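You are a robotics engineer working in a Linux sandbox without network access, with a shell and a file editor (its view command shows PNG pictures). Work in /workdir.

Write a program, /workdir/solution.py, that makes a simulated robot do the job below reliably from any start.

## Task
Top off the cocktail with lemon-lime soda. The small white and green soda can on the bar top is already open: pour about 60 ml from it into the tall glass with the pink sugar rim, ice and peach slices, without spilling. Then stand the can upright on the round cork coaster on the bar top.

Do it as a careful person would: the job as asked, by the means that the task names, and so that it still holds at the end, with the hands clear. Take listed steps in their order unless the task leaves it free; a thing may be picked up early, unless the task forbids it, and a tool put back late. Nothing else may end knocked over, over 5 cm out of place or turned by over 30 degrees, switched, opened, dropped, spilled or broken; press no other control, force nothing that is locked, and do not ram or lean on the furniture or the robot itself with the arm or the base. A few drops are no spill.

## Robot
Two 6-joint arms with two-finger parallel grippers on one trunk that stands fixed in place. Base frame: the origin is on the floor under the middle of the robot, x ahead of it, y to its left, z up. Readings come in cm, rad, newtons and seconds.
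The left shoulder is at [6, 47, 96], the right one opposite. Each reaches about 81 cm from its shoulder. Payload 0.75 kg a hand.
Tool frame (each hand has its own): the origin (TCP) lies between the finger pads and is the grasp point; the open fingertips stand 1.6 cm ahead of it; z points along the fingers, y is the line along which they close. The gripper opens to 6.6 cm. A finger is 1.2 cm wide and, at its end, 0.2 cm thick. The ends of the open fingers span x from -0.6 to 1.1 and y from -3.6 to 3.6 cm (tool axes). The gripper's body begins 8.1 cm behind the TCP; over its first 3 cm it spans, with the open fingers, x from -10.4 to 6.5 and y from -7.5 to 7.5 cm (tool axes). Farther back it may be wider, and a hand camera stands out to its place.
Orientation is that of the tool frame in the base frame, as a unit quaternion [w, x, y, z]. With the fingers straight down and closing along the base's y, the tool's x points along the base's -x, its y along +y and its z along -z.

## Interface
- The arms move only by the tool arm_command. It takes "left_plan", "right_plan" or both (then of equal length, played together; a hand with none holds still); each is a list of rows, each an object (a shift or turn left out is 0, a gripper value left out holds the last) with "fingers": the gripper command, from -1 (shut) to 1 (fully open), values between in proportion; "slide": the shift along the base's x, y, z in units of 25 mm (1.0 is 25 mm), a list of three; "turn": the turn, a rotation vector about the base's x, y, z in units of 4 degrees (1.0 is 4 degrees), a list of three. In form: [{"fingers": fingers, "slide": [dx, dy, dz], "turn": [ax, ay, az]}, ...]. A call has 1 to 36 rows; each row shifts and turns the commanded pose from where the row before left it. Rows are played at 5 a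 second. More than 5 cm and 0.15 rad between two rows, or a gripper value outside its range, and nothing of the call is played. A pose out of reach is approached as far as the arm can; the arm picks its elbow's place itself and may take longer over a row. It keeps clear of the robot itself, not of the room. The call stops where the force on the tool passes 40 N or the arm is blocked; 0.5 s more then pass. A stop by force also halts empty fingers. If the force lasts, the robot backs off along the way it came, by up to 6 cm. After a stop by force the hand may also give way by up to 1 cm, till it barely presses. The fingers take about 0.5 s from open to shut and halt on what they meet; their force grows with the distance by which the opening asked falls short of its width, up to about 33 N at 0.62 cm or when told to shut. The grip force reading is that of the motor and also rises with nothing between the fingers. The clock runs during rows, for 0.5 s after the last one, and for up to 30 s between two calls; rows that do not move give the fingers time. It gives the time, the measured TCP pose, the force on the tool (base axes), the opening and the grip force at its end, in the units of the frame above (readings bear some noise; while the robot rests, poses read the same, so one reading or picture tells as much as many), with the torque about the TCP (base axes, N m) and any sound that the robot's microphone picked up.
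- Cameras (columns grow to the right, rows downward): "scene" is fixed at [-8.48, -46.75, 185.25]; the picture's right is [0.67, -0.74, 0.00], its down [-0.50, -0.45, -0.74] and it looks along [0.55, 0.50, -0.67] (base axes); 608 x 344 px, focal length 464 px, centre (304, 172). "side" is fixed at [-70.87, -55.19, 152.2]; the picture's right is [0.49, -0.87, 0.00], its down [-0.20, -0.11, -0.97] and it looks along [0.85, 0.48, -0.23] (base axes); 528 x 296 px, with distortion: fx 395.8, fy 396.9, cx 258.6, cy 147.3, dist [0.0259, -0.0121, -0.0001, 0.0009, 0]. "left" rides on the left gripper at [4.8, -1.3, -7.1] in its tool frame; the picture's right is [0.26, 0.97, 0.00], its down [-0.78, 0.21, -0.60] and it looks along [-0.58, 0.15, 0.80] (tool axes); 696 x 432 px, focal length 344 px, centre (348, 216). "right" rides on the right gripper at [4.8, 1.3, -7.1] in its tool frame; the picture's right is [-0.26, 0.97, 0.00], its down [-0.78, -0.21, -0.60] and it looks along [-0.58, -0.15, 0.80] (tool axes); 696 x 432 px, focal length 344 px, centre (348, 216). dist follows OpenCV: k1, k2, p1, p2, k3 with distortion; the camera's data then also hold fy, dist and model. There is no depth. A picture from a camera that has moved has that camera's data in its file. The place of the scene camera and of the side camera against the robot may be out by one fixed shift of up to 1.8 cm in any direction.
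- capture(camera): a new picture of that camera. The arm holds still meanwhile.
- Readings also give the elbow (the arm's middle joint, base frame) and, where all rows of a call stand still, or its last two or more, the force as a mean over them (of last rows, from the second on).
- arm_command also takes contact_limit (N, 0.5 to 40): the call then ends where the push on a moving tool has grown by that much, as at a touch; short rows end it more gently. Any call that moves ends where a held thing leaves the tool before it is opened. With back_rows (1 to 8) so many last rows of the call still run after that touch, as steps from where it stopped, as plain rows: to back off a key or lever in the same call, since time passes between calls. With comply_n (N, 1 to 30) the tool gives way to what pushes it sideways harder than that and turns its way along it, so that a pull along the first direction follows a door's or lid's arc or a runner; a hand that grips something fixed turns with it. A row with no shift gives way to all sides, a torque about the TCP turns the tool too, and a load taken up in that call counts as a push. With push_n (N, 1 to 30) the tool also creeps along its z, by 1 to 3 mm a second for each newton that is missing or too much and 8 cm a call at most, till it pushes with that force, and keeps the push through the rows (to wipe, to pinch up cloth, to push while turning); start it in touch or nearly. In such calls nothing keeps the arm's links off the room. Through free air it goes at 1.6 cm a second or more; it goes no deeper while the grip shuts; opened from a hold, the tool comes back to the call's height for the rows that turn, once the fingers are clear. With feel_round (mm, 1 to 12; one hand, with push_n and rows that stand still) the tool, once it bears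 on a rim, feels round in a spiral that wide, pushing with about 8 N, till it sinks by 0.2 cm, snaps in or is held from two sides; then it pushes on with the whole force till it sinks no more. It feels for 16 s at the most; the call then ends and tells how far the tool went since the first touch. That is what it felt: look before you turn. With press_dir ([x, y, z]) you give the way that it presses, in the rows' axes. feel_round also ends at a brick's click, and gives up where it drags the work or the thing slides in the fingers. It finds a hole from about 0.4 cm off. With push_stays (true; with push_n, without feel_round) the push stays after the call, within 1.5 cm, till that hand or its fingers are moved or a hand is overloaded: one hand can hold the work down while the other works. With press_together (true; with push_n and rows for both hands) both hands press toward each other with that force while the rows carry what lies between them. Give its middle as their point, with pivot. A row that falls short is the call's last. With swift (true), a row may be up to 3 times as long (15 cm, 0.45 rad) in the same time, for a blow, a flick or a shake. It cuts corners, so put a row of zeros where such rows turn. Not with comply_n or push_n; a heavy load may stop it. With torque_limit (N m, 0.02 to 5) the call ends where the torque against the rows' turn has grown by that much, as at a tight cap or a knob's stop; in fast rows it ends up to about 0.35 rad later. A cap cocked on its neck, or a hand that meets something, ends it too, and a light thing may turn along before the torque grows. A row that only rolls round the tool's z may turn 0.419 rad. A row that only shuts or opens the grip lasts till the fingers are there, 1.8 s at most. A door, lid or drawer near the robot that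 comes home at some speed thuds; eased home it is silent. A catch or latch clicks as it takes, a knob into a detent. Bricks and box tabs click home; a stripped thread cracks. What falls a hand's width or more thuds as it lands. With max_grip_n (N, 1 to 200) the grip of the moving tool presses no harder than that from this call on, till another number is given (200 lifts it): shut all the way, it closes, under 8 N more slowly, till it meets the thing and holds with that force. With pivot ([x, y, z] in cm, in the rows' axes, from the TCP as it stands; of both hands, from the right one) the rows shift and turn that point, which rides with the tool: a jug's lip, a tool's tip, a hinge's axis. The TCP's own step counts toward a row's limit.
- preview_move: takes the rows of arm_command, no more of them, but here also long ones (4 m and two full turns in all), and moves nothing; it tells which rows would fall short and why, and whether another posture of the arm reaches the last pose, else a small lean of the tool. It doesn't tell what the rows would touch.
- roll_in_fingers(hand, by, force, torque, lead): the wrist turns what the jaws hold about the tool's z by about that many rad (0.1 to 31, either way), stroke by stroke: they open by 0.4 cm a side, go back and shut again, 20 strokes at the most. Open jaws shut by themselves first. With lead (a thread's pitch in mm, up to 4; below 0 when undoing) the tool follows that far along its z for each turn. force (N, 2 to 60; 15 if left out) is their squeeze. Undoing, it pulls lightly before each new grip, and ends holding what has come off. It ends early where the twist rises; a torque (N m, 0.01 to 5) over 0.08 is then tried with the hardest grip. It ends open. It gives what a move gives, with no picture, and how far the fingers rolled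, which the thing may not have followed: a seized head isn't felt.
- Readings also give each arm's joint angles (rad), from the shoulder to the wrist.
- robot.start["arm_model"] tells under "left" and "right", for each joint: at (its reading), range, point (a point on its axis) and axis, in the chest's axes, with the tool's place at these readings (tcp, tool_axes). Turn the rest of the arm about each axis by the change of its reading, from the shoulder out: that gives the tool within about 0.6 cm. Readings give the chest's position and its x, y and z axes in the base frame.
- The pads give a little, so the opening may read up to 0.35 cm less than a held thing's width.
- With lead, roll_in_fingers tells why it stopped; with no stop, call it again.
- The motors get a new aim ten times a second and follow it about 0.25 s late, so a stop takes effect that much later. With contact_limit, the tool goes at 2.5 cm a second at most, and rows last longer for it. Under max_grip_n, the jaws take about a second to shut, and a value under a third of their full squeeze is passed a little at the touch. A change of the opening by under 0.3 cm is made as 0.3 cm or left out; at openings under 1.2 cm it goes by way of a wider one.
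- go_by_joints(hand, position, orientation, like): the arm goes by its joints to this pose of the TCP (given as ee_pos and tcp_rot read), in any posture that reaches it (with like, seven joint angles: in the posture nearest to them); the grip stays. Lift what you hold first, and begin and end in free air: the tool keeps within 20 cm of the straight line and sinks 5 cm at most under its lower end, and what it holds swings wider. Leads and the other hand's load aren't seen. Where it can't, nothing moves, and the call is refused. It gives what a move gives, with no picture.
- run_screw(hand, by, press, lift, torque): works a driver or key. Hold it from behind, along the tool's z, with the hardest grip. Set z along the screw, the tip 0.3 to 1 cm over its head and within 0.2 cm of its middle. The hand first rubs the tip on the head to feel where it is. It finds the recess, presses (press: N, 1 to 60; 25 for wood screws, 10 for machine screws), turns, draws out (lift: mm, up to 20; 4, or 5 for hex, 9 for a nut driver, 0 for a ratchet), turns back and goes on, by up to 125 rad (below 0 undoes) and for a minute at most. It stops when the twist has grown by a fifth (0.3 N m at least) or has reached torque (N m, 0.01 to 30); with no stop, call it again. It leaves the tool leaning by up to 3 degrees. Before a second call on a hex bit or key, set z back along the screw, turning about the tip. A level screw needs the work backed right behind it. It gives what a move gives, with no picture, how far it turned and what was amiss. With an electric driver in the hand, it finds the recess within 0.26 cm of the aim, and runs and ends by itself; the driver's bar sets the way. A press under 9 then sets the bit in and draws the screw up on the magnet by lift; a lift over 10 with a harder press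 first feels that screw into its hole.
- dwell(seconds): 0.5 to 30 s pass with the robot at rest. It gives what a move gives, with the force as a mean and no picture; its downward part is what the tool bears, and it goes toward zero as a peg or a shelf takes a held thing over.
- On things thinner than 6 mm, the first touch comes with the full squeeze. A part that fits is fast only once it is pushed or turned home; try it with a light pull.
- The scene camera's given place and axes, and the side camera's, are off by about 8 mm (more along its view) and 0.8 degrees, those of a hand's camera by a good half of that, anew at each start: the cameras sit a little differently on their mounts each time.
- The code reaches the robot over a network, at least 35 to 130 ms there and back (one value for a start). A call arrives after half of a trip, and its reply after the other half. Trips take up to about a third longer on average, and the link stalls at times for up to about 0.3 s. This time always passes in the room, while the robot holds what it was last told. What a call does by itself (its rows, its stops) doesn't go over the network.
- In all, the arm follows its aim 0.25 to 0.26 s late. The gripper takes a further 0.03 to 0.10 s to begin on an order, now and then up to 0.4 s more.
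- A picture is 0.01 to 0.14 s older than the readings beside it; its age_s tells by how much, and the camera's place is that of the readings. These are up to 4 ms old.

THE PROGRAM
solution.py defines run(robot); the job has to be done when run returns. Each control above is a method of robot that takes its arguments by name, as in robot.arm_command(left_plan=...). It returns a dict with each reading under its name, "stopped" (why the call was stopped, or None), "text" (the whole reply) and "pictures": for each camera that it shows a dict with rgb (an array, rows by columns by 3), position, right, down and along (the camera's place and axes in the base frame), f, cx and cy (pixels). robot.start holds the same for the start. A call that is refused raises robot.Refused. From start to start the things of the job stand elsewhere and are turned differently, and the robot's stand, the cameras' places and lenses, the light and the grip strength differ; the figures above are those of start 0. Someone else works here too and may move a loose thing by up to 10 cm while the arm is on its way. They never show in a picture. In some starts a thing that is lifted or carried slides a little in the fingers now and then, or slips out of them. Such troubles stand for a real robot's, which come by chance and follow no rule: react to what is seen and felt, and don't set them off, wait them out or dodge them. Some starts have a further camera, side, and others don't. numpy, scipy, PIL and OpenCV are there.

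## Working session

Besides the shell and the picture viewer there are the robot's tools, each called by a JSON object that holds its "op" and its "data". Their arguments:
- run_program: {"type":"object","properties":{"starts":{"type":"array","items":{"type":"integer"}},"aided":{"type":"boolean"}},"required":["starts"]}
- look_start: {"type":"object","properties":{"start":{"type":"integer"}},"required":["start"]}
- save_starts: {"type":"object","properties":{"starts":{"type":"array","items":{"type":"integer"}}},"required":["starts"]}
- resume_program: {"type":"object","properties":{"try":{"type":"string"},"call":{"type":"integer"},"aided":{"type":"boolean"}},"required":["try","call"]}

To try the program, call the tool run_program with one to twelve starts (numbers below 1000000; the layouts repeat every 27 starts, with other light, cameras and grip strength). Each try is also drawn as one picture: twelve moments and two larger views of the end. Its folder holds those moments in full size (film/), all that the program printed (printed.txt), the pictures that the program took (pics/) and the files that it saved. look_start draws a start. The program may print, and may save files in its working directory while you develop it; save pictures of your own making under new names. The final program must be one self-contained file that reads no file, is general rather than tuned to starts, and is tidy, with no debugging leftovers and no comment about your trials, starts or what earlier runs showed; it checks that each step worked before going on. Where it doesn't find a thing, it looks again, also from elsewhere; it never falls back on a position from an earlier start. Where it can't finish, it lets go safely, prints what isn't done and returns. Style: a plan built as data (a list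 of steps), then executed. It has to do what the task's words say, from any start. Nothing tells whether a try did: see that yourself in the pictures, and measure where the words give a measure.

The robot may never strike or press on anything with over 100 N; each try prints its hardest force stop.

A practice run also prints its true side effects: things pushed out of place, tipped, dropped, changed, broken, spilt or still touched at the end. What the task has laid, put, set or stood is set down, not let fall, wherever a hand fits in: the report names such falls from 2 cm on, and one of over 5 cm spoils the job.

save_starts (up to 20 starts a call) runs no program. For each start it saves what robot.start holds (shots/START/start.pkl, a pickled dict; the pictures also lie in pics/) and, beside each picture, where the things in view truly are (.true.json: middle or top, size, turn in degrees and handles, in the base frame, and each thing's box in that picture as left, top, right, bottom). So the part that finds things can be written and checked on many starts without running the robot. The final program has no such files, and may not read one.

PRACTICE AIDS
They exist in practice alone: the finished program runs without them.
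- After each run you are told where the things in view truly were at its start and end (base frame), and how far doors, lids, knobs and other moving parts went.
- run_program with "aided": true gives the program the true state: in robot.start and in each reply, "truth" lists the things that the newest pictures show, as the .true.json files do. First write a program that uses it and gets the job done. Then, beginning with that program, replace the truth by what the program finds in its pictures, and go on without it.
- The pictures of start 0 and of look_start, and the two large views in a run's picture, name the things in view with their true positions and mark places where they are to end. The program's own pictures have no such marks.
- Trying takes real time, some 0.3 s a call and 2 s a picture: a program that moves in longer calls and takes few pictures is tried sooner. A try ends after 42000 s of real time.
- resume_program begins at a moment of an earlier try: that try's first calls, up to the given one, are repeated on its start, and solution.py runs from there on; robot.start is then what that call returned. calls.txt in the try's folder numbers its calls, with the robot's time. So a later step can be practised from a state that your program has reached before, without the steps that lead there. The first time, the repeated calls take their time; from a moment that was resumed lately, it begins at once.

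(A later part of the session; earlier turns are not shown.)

```bash
cd /workdir && ls && wc -l src/*.py && cat src/a_head.py && cat src/b_vision.py
```

```text
exp
mk.sh
pics
runs
shots
solution.py
src
start0
tools
view
   99 src/a_head.py
  261 src/b_vision.py
  258 src/c_motion.py
  474 src/d_job.py
  118 src/dev_log.py
 1210 total
"""Top off the cocktail with 60 ml of soda, then stand the can on the coaster.

One hand takes the can from the side, first turning it on the bar until its mouth
lies towards a finger, and pours by rolling. The other hand's camera watches: it
lines the can up with the glass and reads the level of the drink.
Lengths are in cm, volumes in ml, and angles in degrees except for joint angles.
"""
from collections import Counter, namedtuple

import cv2
import numpy as np
from scipy.ndimage import gaussian_filter, gaussian_filter1d, uniform_filter1d
from scipy.spatial.transform import Rotation

UP = np.array([0.0, 0.0, 1.0])


class Failed(Exception):
    """A step could not be done."""


# ---------------------------------------------------------------- geometry

def unit(v):
    return v / np.linalg.norm(v, axis=-1, keepdims=True)


def spin(vector):
    """Rotation matrix of a rotation vector (rad)."""
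    return cv2.Rodrigues(np.asarray(vector, float))[0]


def turn_of(matrix):
    """Rotation vector (rad) of a rotation matrix."""
    return Rotation.from_matrix(matrix).as_rotvec()


def yawed(angle):
    return spin(UP * np.radians(angle))


def pitched(angle):
    return spin([0.0, np.radians(angle), 0.0])


def heading(angle):
    return yawed(angle)[:, 0]


def bearing(vector):
    return float(np.degrees(np.arctan2(vector[1], vector[0])))


def wrap(angle):
    return (angle + 180.0) % 360.0 - 180.0


def span(vector):
    """Length of the level part of a vector."""
    return float(np.hypot(vector[0], vector[1]))


def lean(axis):
    """Angle between a direction and the vertical."""
    return float(np.degrees(np.arccos(np.clip(axis[2], -1.0, 1.0))))


class Pose(namedtuple("Pose", "p R")):
    """A frame: its origin p and its axes, the columns of R."""

    def __matmul__(self, other):
        return Pose(self.p + self.R @ other.p, self.R @ other.R)

    def inverse(self):
        return Pose(-self.R.T @ self.p, self.R.T)

    def carry(self, points):
        return np.asarray(points, float) @ self.R.T + self.p

    def shifted(self, by):
        return Pose(self.p + by, self.R)


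def upright(foot, yaw=0.0):
    return Pose(np.array(foot, float), yawed(yaw))


def hand_pose(point, azimuth, pitch):
    """Tool at a point, its fingers heading along azimuth and dipping by pitch."""
    return Pose(np.array(point, float), yawed(azimuth) @ pitched(90.0 + pitch))


def blend(a, b, share):
    return Pose(a.p + share * (b.p - a.p), spin(share * turn_of(b.R @ a.R.T)) @ a.R)


def gap(a, b):
    """Distance and angle between two poses."""
    return np.linalg.norm(b.p - a.p), np.degrees(np.linalg.norm(turn_of(b.R @ a.R.T)))


# ---------------------------------------------------------------- seeing

BAR = 94.5                              # height of the bar top
WORK_MIDDLE = np.array([50.0, -8.0, BAR])
WORK_SPREAD = (26.0, 48.0)              # half the size of the part of the bar that is searched
YAWS = np.arange(0.0, 360.0, 3.0)
SWARM = 120                             # poses that compete in a fit

# A colour is a soft range of redness, yellowness and lightness, relative to the bar top.
ANY = (-9, -8, 8, 9)
COLOURS = {
    "teal": ((-9, -8, -0.25, -0.08), (-0.5, -0.3, 0.05, 0.2), (-9, -8, -0.3, 0.0)),
    "pink": ((0.05, 0.12, 0.3, 0.45), (-0.2, -0.08, 0.04, 0.1), (-1.3, -0.9, 0.3, 0.5)),
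    "cork": ((0.02, 0.08, 0.2, 0.3), (0.08, 0.17, 0.35, 0.5), (-0.9, -0.55, 0.3, 0.5)),
    "peach": ((0.0, 0.08, 0.3, 0.42), (0.2, 0.4, 8, 9), (-1.2, -0.8, 8, 9)),
    "dusky": (ANY, ANY, (-1.3, -0.9, -0.35, -0.1)),
    "pale": ((-0.2, -0.1, 0.04, 0.1), (-0.3, -0.2, 0.08, 0.16), (-1.0, -0.5, 8, 9)),
}

# A round thing: its profile (radius, height) from the foot over the top, the weights of the
# circles at the profile's corners, and the weights of colours on its stretches and beside them.
Solid = namedtuple("Solid", "name profile circles outline paint beside")
CAN = Solid(
    "can", [(2.4, 0.0), (2.84, 0.83), (2.84, 2.4), (2.84, 3.2), (2.84, 8.62), (2.57, 9.9), (0.0, 9.9)],
    circles={1: 0.1, 2: 0.15, 4: 0.15, 5: 0.3}, outline={1: 0.1, 3: 0.25},
    paint={(0, "teal"): -0.15, (1, "teal"): 0.6, (2, "teal"): -0.2, (3, "pale"): 0.15, (5, "teal"): -0.4},
    beside={(1, "teal"): -0.4})
GLASS = Solid(
    "glass", [(2.83, 0.0), (3.0, 0.63), (2.7, 1.93), (1.86, 4.4), (2.1, 8.0), (3.1, 11.9), (3.85, 15.9),
              (4.0, 20.35), (3.7, 22.55)],
    circles={0: 0.12, 2: 0.06, 7: 0.1, 8: 0.15}, outline={1: 0.08, 2: 0.04, 4: 0.04, 5: 0.04, 6: 0.04, 7: 0.15},
    paint={(7, "pink"): 0.6, (6, "pink"): -0.3, (1, "dusky"): 0.25, (2, "dusky"): -0.1, (4, "dusky"): 0.15,
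           (4, "peach"): 0.3, (5, "peach"): 0.3},
    beside={(7, "pink"): -0.4, (1, "dusky"): -0.15, (4, "dusky"): -0.1})
COASTER = Solid(
    "coaster", [(5.0, 0.0), (5.0, 0.6), (3.0, 0.6), (0.0, 0.6)],
    circles={1: 0.4}, outline={}, paint={(1, "cork"): 0.7, (2, "cork"): 0.1}, beside={(0, "cork"): -0.7})

Marks = namedtuple("Marks", "points tangents weights")


def circle(radius, height, angles):
    return np.stack(np.broadcast_arrays(radius * np.cos(angles), radius * np.sin(angles), height), axis=-1)


def mirrored_lines(*lines):
    """Edge marks along polygonal lines and along their mirror images in y."""
    points, tangents = [], []
    for line in [np.multiply(line, (1, side, 1)) for line in lines for side in (-1, 1)]:
        for a, b in zip(line, line[1:]):
            count = int(np.linalg.norm(b - a) / 0.12) + 1
            points += list(a + np.outer((np.arange(count) + 0.5) / count, b - a))
            tangents += [unit(b - a)] * count
    return {"edge": Marks(np.array(points), np.array(tangents), np.full(len(points), 1 / len(points)))}


LID = mirrored_lines(
    [(0.35, 0.4, 9.7), (-1.25, 0.6, 9.7), (-1.62, 0.35, 9.7), (-1.65, 0.0, 9.7)],
    [(0.55, 0.0, 9.65), (0.55, 0.45, 9.65), (1.45, 1.3, 9.65)],
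    [(0.72, 0.0, 9.4), (0.9, 0.6, 9.4), (1.4, 0.88, 9.4), (1.9, 0.6, 9.4), (2.08, 0.0, 9.4)])
FINGERS = mirrored_lines(
    [(-0.7, 3.3, 0.0), (-0.45, 3.3, 1.6), (0.45, 3.3, 1.6)], [(0.45, 3.82, 1.6), (0.92, 4.1, 0.0)])


def marks_of(solid, away, above):
    """Where a solid shows edges and colours to an eye at (away, 0, above) in its frame."""
    profile, found = np.array(solid.profile), {}

    def limb(stretch, radius, height):
        """Angle from the front at which the surface turns out of sight."""
        widening, rise = profile[stretch + 1] - profile[stretch]
        return np.arccos(np.clip((radius + widening * (above - height) / max(rise, 1e-6)) / away, -1, 1))

    def along(stretch, count):
        shares = (np.arange(count)[:, None] + 0.5) / count
        return (profile[stretch] + shares * (profile[stretch + 1] - profile[stretch])).T

    def add(kind, points, weight, tangents=0.0):
        points = points.reshape(-1, 3)
        found.setdefault(kind, []).append(
            (points, np.broadcast_to(tangents, points.shape), np.full(len(points), weight / len(points))))

    for corner, weight in solid.circles.items():
        radius, height = profile[corner]
        on_top = height == profile[-1, 1] and above > height
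        angles = np.linspace(-0.97, 0.97, 40 if on_top else 20) * (np.pi if on_top else limb(max(corner - 1, 0), radius, height))
        add("edge", circle(radius, height, angles), weight, circle(1.0, 0.0, angles + np.pi / 2))
    for stretch, weight in solid.outline.items():
        radius, height = along(stretch, 8)
        widening, rise = unit(profile[stretch + 1] - profile[stretch])
        for side in (-1, 1):
            angles = side * limb(stretch, radius, height)
            add("edge", circle(radius, height, angles), weight / 2, circle(widening, rise, angles))
    for (stretch, colour), weight in solid.paint.items():
        radius, height = along(stretch, 3)
        add(colour, circle(radius, height, np.linspace(-0.88, 0.88, 11)[:, None] * limb(stretch, radius, height)), weight)
    for (stretch, colour), weight in solid.beside.items():
        radius, height = along(stretch, 3)
        angles = np.array([-1.0, 1.0])[:, None] * limb(stretch, radius, height)
        if solid is COASTER:
            angles = np.linspace(-np.pi, np.pi, 12, endpoint=False)[:, None]
        add(colour, circle(radius + np.array([0.2, 0.9])[:, None, None], height, angles), weight)
    return {kind: Marks(*map(np.concatenate, zip(*parts))) for kind, parts in found.items()}


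class View:
    """One picture, its camera, and the fitting of solids to it."""

    def __init__(self, picture, shift=0.0):
        self.camera = Pose(np.array(picture["position"]) + shift,
                           np.array([picture["right"], picture["down"], picture["along"]]).T)
        self.focal, self.centre = picture["f"], np.array([picture["cx"], picture["cy"]]) - 0.5
        self.rgb = picture["rgb"].astype(np.float32)
        self.log = np.log(self.rgb / self.bar_colour() + 0.12) - np.float32(np.log(1.12))
        self.maps = {}

    def pixels(self, points):
        local = (points - self.camera.p) @ self.camera.R
        return self.focal * local[..., :2] / np.maximum(local[..., 2:], 0.1) + self.centre

    def sample(self, image, points):
        """Values of an image where points (rows by columns by 3) appear; zero outside it."""
        return cv2.remap(image, self.pixels(points).astype(np.float32), None, cv2.INTER_LINEAR)

    def bar_colour(self):
        colours = self.sample(self.rgb, grid(WORK_MIDDLE, (20, 35, 0), 0.7)[None])[0]
        colours = colours[(colours[:, 1] > 70) & (colours.max(axis=1) < 250)]
        if len(colours) < 100:
            colours = self.rgb[self.rgb.max(axis=2) < 250]
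        return np.median(colours[colours[:, 1] >= 0.7 * np.percentile(colours[:, 1], 80)], axis=0)

    def map(self, kind, blur):
        """How much each pixel has of a colour, or its edge as a vector of twice the angle."""
        if (kind, blur) not in self.maps:
            if kind == "edge":
                smooth = cv2.GaussianBlur(self.log, (0, 0), blur)
                down, right = np.gradient(smooth * np.float32(blur ** 0.7), axis=(0, 1))
                doubled = np.dstack([(right ** 2 - down ** 2).sum(axis=2), (2 * right * down).sum(axis=2)])
                strength = np.sqrt(np.linalg.norm(doubled, axis=2, keepdims=True)) + 1e-6
                image = doubled / (strength * (strength + 0.05))
            else:
                red, green, blue = cv2.split(cv2.GaussianBlur(self.log, (0, 0), 0.8))
                shares = [np.interp(channel, limits, (0, 1, 1, 0))
                          for channel, limits in zip((red - green, green - blue, green), COLOURS[kind])]
                image = cv2.GaussianBlur(np.prod(shares, axis=0), (0, 0), blur)
            self.maps[kind, blur] = image.astype(np.float32)
        return self.maps[kind, blur]

    def match(self, marks, origins, frames, coarseness):
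        """How well the picture shows marks at each origin, with the rows of its frame as axes."""
        pixels = coarseness * self.focal / np.median(np.linalg.norm(origins - self.camera.p, axis=1))
        blur = 0.8 * 1.5 ** max(0, round(np.log(pixels / 0.8) / np.log(1.5)))
        total = np.zeros(len(origins))
        for kind, (points, tangents, weights) in marks.items():
            points = origins[:, None] + points @ frames
            values = self.sample(self.map(kind, blur), points)
            if kind == "edge":
                run = unit(self.pixels(points + 0.05 * tangents @ frames) - self.pixels(points) + 1e-9)
                values = (values[..., 0] * (run[..., 1] ** 2 - run[..., 0] ** 2)
                          - values[..., 1] * 2 * run[..., 0] * run[..., 1])
            total += values @ weights
        return total

    def find(self, solid, guess, spread, sway=0.0):
        """Best pose of a solid within spread cm and about sway degrees of a guess, and its score."""
        def rate(places, coarseness):
            feet, tips = places[:, :3], places[:, 3:]
            axes = unit(guess.R[:, 2] + np.radians(sway) * tips @ guess.R[:, :2].T)
            above = ((self.camera.p - feet) * axes).sum(axis=1, keepdims=True)
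            front = self.camera.p - feet - above * axes
            marks = marks_of(solid, np.median(np.linalg.norm(front, axis=1)), np.median(above))
            frames = np.stack([unit(front), np.cross(axes, unit(front)), axes], axis=1)
            stray = np.maximum(np.abs(feet - guess.p) - spread, 0.0).sum(axis=1)
            return self.match(marks, feet, frames, coarseness) - stray - 0.01 * (tips ** 2).sum(axis=1)

        step = max(0.3, (np.prod(np.maximum(spread, 0.5)) / 1200) ** (1 / 3))
        places = np.pad(grid(guess.p, spread, step), ((0, 0), (0, 2)))
        best, score = evolve(rate, places, np.r_[np.minimum(spread, step / 4), 0.5, 0.5], step / 3)
        return Pose(best[:3], guess.R @ spin(np.radians(sway) * np.array([-best[4], best[3], 0.0]))), score

    def mouth(self, can):
        """How well the can's lid fits with its mouth turned to each of the YAWS."""
        frames = np.array([(can.R @ yawed(yaw - bearing(can.R[:, 0]))).T for yaw in YAWS])
        return np.max([self.match(LID, np.tile(origin, (len(YAWS), 1)), frames, 0.03)
                       for origin in grid(can.p, (0.21, 0.21, 0.0), 0.07)], axis=0)

    def mount_error(self, tool):
        """How far the open fingers appear from their place in the tool frame, and the score."""
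        def rate(shifts, coarseness):
            return (self.match(FINGERS, tool.carry(shifts), tool.R.T, coarseness / 3)
                    - 0.02 * (shifts ** 2).sum(axis=1))

        return evolve(rate, grid(np.zeros(3), (1.3, 1.3, 1.3), 0.2), np.full(3, 0.05), 0.2)


class Gauge:
    """Reads the drink's level, which shows as a thin line round the glass, darker and less red."""

    HEIGHTS = np.arange(4.0, 18.0, 0.05)

    def __init__(self, view, glass):
        front = glass @ upright(np.zeros(3), bearing(glass.inverse().carry(view.camera.p)))
        radii = np.interp(self.HEIGHTS, *np.array(GLASS.profile).T[::-1])
        self.wall = front.carry(circle(radii[:, None], self.HEIGHTS[:, None], np.linspace(-1.25, 1.25, 48)))
        self.before = view.sample(view.log, self.wall)

    def level(self, view, lowest):
        """Height of a line, from lowest on, that is new since the first view; None if there is none."""
        now, marks = view.sample(view.log, self.wall), []
        for wall in (now, now - self.before):
            for shade, contrast in ((wall[..., 0], 0.03), (wall[..., 0] - wall[..., 1], 0.01)):
                dip = gaussian_filter1d(shade, 7.0, axis=0) - gaussian_filter1d(shade, 2.0, axis=0)
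                marks.append(np.tanh(uniform_filter1d(dip, 3, axis=1) / contrast).mean(axis=1))
        line = np.mean(marks, axis=0) * (self.HEIGHTS >= lowest)
        return self.HEIGHTS[line.argmax()] if line.max() > 0.48 else None


class Label:
    """The print on the held can as the holding hand's camera sees it, which shifts if the can slides."""

    def __init__(self, view, can):
        front = can @ upright(np.zeros(3), bearing(can.inverse().carry(view.camera.p)))
        wall = front.carry(circle(CAN.profile[2][0], np.arange(1.8, 9.0, 0.05)[:, None], np.linspace(-0.9, 0.9, 60)))
        self.wall = view.camera.inverse().carry(wall)
        self.before = self.lines(view)

    def lines(self, view):
        fine, coarse = (cv2.GaussianBlur(view.log[..., 0], (0, 0), blur) for blur in (2.0, 9.0))
        detail = view.sample(fine - coarse, view.camera.carry(self.wall))
        return np.tanh(gaussian_filter(detail, 1.5, order=(1, 0)) / 0.05)

    def likeness(self, view):
        """Correlation with the first view, allowing for a slide of up to half a centimetre."""
        return cv2.matchTemplate(self.lines(view), self.before[10:], cv2.TM_CCORR_NORMED).max()


def evolve(rate, places, jitter, coarseness):
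    """Best place and its merit: the places are scattered and sifted, then bred on ever finer pictures."""
    random = np.random.default_rng(0)
    for kept, count, scatter in ((600, 3600, 2.5), (150, 3600, 1.5), (SWARM, SWARM, 0.5)):
        ranked = places[np.argsort(-rate(places, coarseness))]
        places = np.resize(ranked[:kept], (count, len(jitter)))
        places += scatter * jitter * random.normal(size=places.shape)
    swarm = places
    for coarseness in (0.2, 0.1, 0.04):
        merit = rate(swarm, coarseness)
        for _ in range(14):
            leaders = swarm[random.choice(np.argsort(merit)[-SWARM // 6:], SWARM)]
            stride = random.uniform(0.2, 0.8, (SWARM, 1))
            trials = swarm + stride * (leaders - swarm + random.permutation(swarm) - random.permutation(swarm))
            rating = rate(trials, coarseness)
            better = rating > merit
            swarm[better], merit[better] = trials[better], rating[better]
    return swarm[merit.argmax()], merit.max()


def grid(middle, spread, step):
    ticks = [np.arange(-(half // step), half // step + 1) * step for half in spread]
    return middle + np.stack(np.meshgrid(*ticks), axis=-1).reshape(-1, 3)
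```

```bash
cd /workdir && cat src/c_motion.py
```

```text
# ---------------------------------------------------------------- arms

# Balls (x, y, z, radius in the tool frame) that cover fingers, rail, mount, camera and wrist.
HAND_BALLS = np.array(
    [(x, side * y, z, r) for side in (-1, 1)
     for x, y, z, r in ((0, 3.4, 0.8, 0.8), (0, 3.8, -1.5, 1.2), (0, 4.4, -4.0, 1.6), (0, 5.0, -6.5, 2.0),
                        (-2.0, 4.4, -5.0, 1.5), (0, 5.4, -9.6, 2.6), (0, 2.0, -9.6, 2.8))]
    + [(-4.5, 0, -11.0, 2.6), (-8.0, 0, -10.5, 3.0), (4.6, 0, -8.6, 2.2), (0, 0, -14.0, 4.0)])
LENS = np.array([4.8, 1.3, -7.1])       # the right hand's camera in the tool frame; the left one mirrors it
SHOULDER, ELBOW, WRIST = 1, 3, 5        # indices of the joints that bend
SHOULDER_LAG = 0.00062  # rad by which friction holds it back on the way up, per cm of reach
LOAD_SAG = 0.00010      # rad by which the can draws it down, per cm of reach
WRIST_BACK = 20.0       # distance from the fingers' grasp point to the wrist
STRETCH = 59.2          # from shoulder to wrist; a straighter arm reads its own friction as a collision
LEAST_GRIP = 4.0        # opening below which the fingers are not round the can


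class Chain:
    """Forward and inverse kinematics of one arm."""

    def __init__(self, model, chest):
        self.at = np.array(model["at"])
        self.limits = np.array(model["range"])
        self.moving = [i for i, axis in enumerate(model["axis"]) if any(axis)]
        self.points = chest.carry(model["point"])
        self.axes = np.array(model["axis"]) @ chest.R.T
        self.tool = chest @ Pose(np.array(model["tcp"]), np.array(model["tool_axes"]).T)

    def forward(self, q):
        """Tool pose, and a point and the axis of each joint."""
        frame, points, axes = upright(np.zeros(3)), [], []
        for i in self.moving:
            points.append(frame.carry(self.points[i]))
            axes.append(frame.R @ self.axes[i])
            turn = spin(axes[-1] * (q[i] - self.at[i]))
            frame = Pose(points[-1] - turn @ points[-1], turn) @ frame
        return frame @ self.tool, np.array(points), np.array(axes)

    def inverse(self, pose, seed):
        """Joint angles next to seed that reach the pose, or None."""
        q = np.array(seed, float)
        for _ in range(40):
            tool, points, axes = self.forward(q)
            error = np.r_[(pose.p - tool.p) / 30.0, turn_of(pose.R @ tool.R.T)]
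            if np.linalg.norm(error) < 5e-4:
                return q
            jacobian = np.vstack([np.cross(axes, tool.p - points).T / 30.0, axes.T])
            step = jacobian.T @ np.linalg.solve(jacobian @ jacobian.T + 1e-3 * np.eye(6), error)
            q[self.moving] += step * min(1.0, 0.4 / np.abs(step).max())
            q = np.clip(q, self.limits[:, 0], self.limits[:, 1])
        return None

    def trace(self, poses, seed):
        """Joint angles along a path, or None if it leaves the reach or flips the wrist."""
        track = []
        for pose in poses:
            seed = self.inverse(pose, seed)
            if seed is None or seed[ELBOW] < 0.55 or seed[WRIST] < 0.15:
                return None
            track.append(seed)
        return track


class Arm:
    """One arm: its readings, its paths and its commands."""

    def __init__(self, robot, name):
        start = robot.start
        chest = Pose(np.array(start["chest position"]), np.array(start["chest axes"]).T)
        self.robot, self.name = robot, name
        self.chain = Chain(start["arm_model"][name], chest)
        self.shoulder = self.chain.points[SHOULDER]
        self.inward = -np.sign(self.shoulder[1])  # sense of a turn towards the other arm
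        self.held = None                          # pose of the can in the tool frame
        self.offset = np.zeros(3)                 # where this arm finds a thing, less its mapped place
        self.mount = np.zeros(3)                  # its camera's true place less the given one, tool axes
        self.read(start)
        self.resync()
        self.rest = hand_pose(self.around(self.radial(WORK_MIDDLE), 25.0, BAR + 23.0), self.radial(WORK_MIDDLE), 65.0)

    def read(self, reply):
        w, x, y, z = reply[self.name + "_tcp_rot"]
        self.pose = Pose(np.array(reply[self.name + "_ee_pos"]),
                         Rotation.from_quat([x, y, z, w]).as_matrix())
        self.q = np.array(reply[self.name + "_joint angles"])
        self.opening = reply[self.name + "_grip_width"]
        self.clock = reply["clock"]

    def resync(self):
        """Take the measured pose as the commanded one, as the robot does after a stop."""
        self.aim = self.commanded = self.pose
        self.lead = 0.0

    def radial(self, point):
        return bearing(point - self.shoulder)

    def outward(self, point):
        return heading(self.radial(point))

    def reach(self, point):
        return span(point - self.shoulder)

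    def around(self, azimuth, reach, height):
        return np.r_[(self.shoulder + reach * heading(azimuth))[:2], height]

    def slack(self, pose):
        """How much farther out the hand could be without straightening the arm."""
        wrist = pose.carry(-WRIST_BACK * UP) - self.shoulder
        return np.sqrt(max(STRETCH ** 2 - wrist[2] ** 2, 0.0)) - span(wrist)

    def within_reach(self, pose):
        return pose.shifted(min(self.slack(pose), 0.0) * self.outward(pose.carry(-WRIST_BACK * UP)))

    def line(self, a, b, step=1.5, swing=4.0):
        """Poses along a straight line, easing in and out."""
        distance, angle = gap(a, b)
        count = int(np.ceil(1.3 * max(distance / step, angle / swing, 0.1)))
        shares = np.arange(1, count + 1) / count
        return [blend(a, b, s) for s in shares - 0.3 * np.sin(2 * np.pi * shares) / (2 * np.pi)]

    def arc(self, a, b, step=2.0, swing=5.0):
        """Poses along a sweep about the shoulder."""
        pivot = upright(np.r_[self.shoulder[:2], 0.0])
        first, last = self.radial(a.p), self.radial(b.p)
        flat_a, flat_b = ((pivot @ upright(np.zeros(3), azimuth)).inverse() @ pose
                          for azimuth, pose in ((first, a), (last, b)))
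        distance, angle = gap(flat_a, flat_b)
        distance += np.radians(abs(last - first)) * max(flat_a.p[0], flat_b.p[0])
        count = int(np.ceil(max(distance / step, (angle + abs(last - first)) / swing, 1.0)))
        shares = np.arange(1, count + 1) / count
        return [pivot @ upright(np.zeros(3), first + s * (last - first)) @ blend(flat_a, flat_b, s)
                for s in shares - 0.3 * np.sin(2 * np.pi * shares) / (2 * np.pi)]

    def balls(self, q):
        """Balls that cover the arm and what it holds."""
        tool, joints, _ = self.chain.forward(q)
        balls = [np.c_[tool.carry(HAND_BALLS[:, :3]), HAND_BALLS[:, 3]],
                 ball_row(joints[2], joints[4], 4.5), ball_row(joints[4], joints[5], 4.5)]
        if self.held is not None:
            balls.append(ball_row(*(tool @ self.held).carry([2.5 * UP, 7.5 * UP]), 3.4))
        return np.vstack(balls)

    def clearance(self, track, obstacles):
        """Least distance between the arm, along a joint track, and some balls."""
        own = np.vstack([self.balls(q) for q in track])[:, None]
        return (np.linalg.norm(own[..., :3] - obstacles[:, :3], axis=2) - own[..., 3] - obstacles[:, 3]).min()

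    def route(self, goal, obstacles, margin=6.0):
        """A path to the goal that clears the obstacles: direct, else drawn in and raised."""
        start, best = self.aim, None
        ends = (start, goal)
        nearer = min(self.reach(end.p) for end in ends)
        higher = max(end.p[2] for end in ends)
        ways = [[]]
        for reach, height in ((nearer, higher), (max(nearer - 6, 22), higher + 4),
                              (max(nearer - 14, 22), higher + 4), (max(nearer - 22, 22), higher + 8)):
            raised = [Pose(np.r_[end.p[:2], height], end.R) for end in ends]
            drawn_in = [Pose(self.around(self.radial(end.p), reach, height), end.R) for end in ends]
            ways += [raised, drawn_in, raised[:1] + drawn_in + raised[1:]]
        for way in ways:
            stops = [start] + way + [goal]
            path = [pose for a, b in zip(stops, stops[1:]) if max(gap(a, b)) > 0.1 for pose in self.arc(a, b)]
            track = self.chain.trace(path or [goal], self.q)
            if track is None:
                continue
            room = self.clearance(track, obstacles)
            if best is None or room > best[0]:
                best = (room, path or [goal])
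            if room >= min(margin, self.clearance([self.q, track[-1]], obstacles) - 0.2):
                break
        if best is not None and best[0] > min(1.0, self.clearance([self.q], obstacles) - 0.2):
            return best[1]
        return None

    def command(self, rows):
        """Play rows, and fail if they are stopped or the can is lost."""
        for first in range(0, len(rows), 36):
            reply = self.robot.arm_command(**{self.name + "_plan": rows[first:first + 36]})
            self.read(reply)
            if reply["stopped"]:
                self.resync()
            if self.held is not None and (self.opening < LEAST_GRIP or "left the tool" in str(reply["stopped"])):
                self.held = None
                raise Failed("the can slipped out of the fingers")
            if reply["stopped"]:
                raise Failed("the %s arm was stopped: %s" % (self.name, reply["stopped"]))

    def follow(self, path, trim=0.0):
        """Go along a path, leading the shoulder by what friction will hold it back."""
        rows, q, lifted = [], self.q, self.q[SHOULDER]
        for pose in path:
            q = self.chain.inverse(pose, q)
            if q is None:
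                raise Failed("the %s arm cannot reach where it has to go" % self.name)
            wanted = self.lead
            if abs(q[SHOULDER] - lifted) > 0.004:
                rising, lifted = q[SHOULDER] < lifted, q[SHOULDER]
                wanted = self.reach(pose.p) * (SHOULDER_LAG * rising + LOAD_SAG * (self.held is not None))
            repeats = 1 if pose is not path[-1] else int(abs(wanted - self.lead) / 0.02) + 1
            for _ in range(repeats):
                self.lead += np.clip(wanted - self.lead, -0.02, 0.02)
                order = q + trim
                order[SHOULDER] -= self.lead
                target = self.chain.forward(order)[0]
                rows += rows_between(self.commanded, target)
                self.commanded = target
        self.aim = path[-1]
        self.command(rows)

    def settle(self, within=0.3, tries=4):
        """Take out what the soft joints still lack of the pose aimed at."""
        trim = np.zeros(7)
        for _ in range(tries):
            distance, angle = gap(self.pose, self.aim)
            wanted = self.chain.inverse(self.aim, self.q)
            if (distance < within and angle < 1.5) or wanted is None:
                return
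            lack = wanted - self.q
            if lack[SHOULDER] * (self.lead - 0.5 * SHOULDER_LAG * self.reach(self.aim.p)) > 0:
                lack[SHOULDER] = trim[SHOULDER] = 0.0
            trim = np.clip(trim + 0.8 * lack, -0.03, 0.03)
            self.follow([self.aim], trim)

    def move(self, goal, step=1.5):
        self.follow(self.line(self.aim, goal, step))

    def lift(self, height, step=0.8):
        self.move(self.within_reach(self.aim.shifted(height * UP)), step)

    def grip(self, fingers):
        self.command([{"fingers": fingers}] * 5)

    def touch_down(self):
        """Sink in small steps until the hand stays behind, because what it holds stands."""
        lag = self.pose.p[2] - self.aim.p[2]
        for _ in range(30):
            self.follow([self.aim.shifted(-0.4 * UP)])
            behind = self.pose.p[2] - self.aim.p[2]
            lag = min(lag, behind)
            if behind > max(lag, 0.0) + 0.7:
                return
        raise Failed("the can did not come to stand")


def ball_row(a, b, radius):
    """Balls (x, y, z, radius) from one point to another."""
    centres = np.linspace(a, b, int(np.linalg.norm(b - a) / (0.7 * radius)) + 2)
    return np.c_[centres, np.full(len(centres), radius)]


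def rows_between(a, b):
    """Rows of arm_command that take the commanded pose from a to b."""
    distance, angle = gap(a, b)
    count = int(max(distance / 4.5, angle / 8.0)) + 1
    return [{"slide": ((b.p - a.p) / 2.5 / count).tolist(),
             "turn": (np.degrees(turn_of(b.R @ a.R.T)) / 4.0 / count).tolist()}] * count
```

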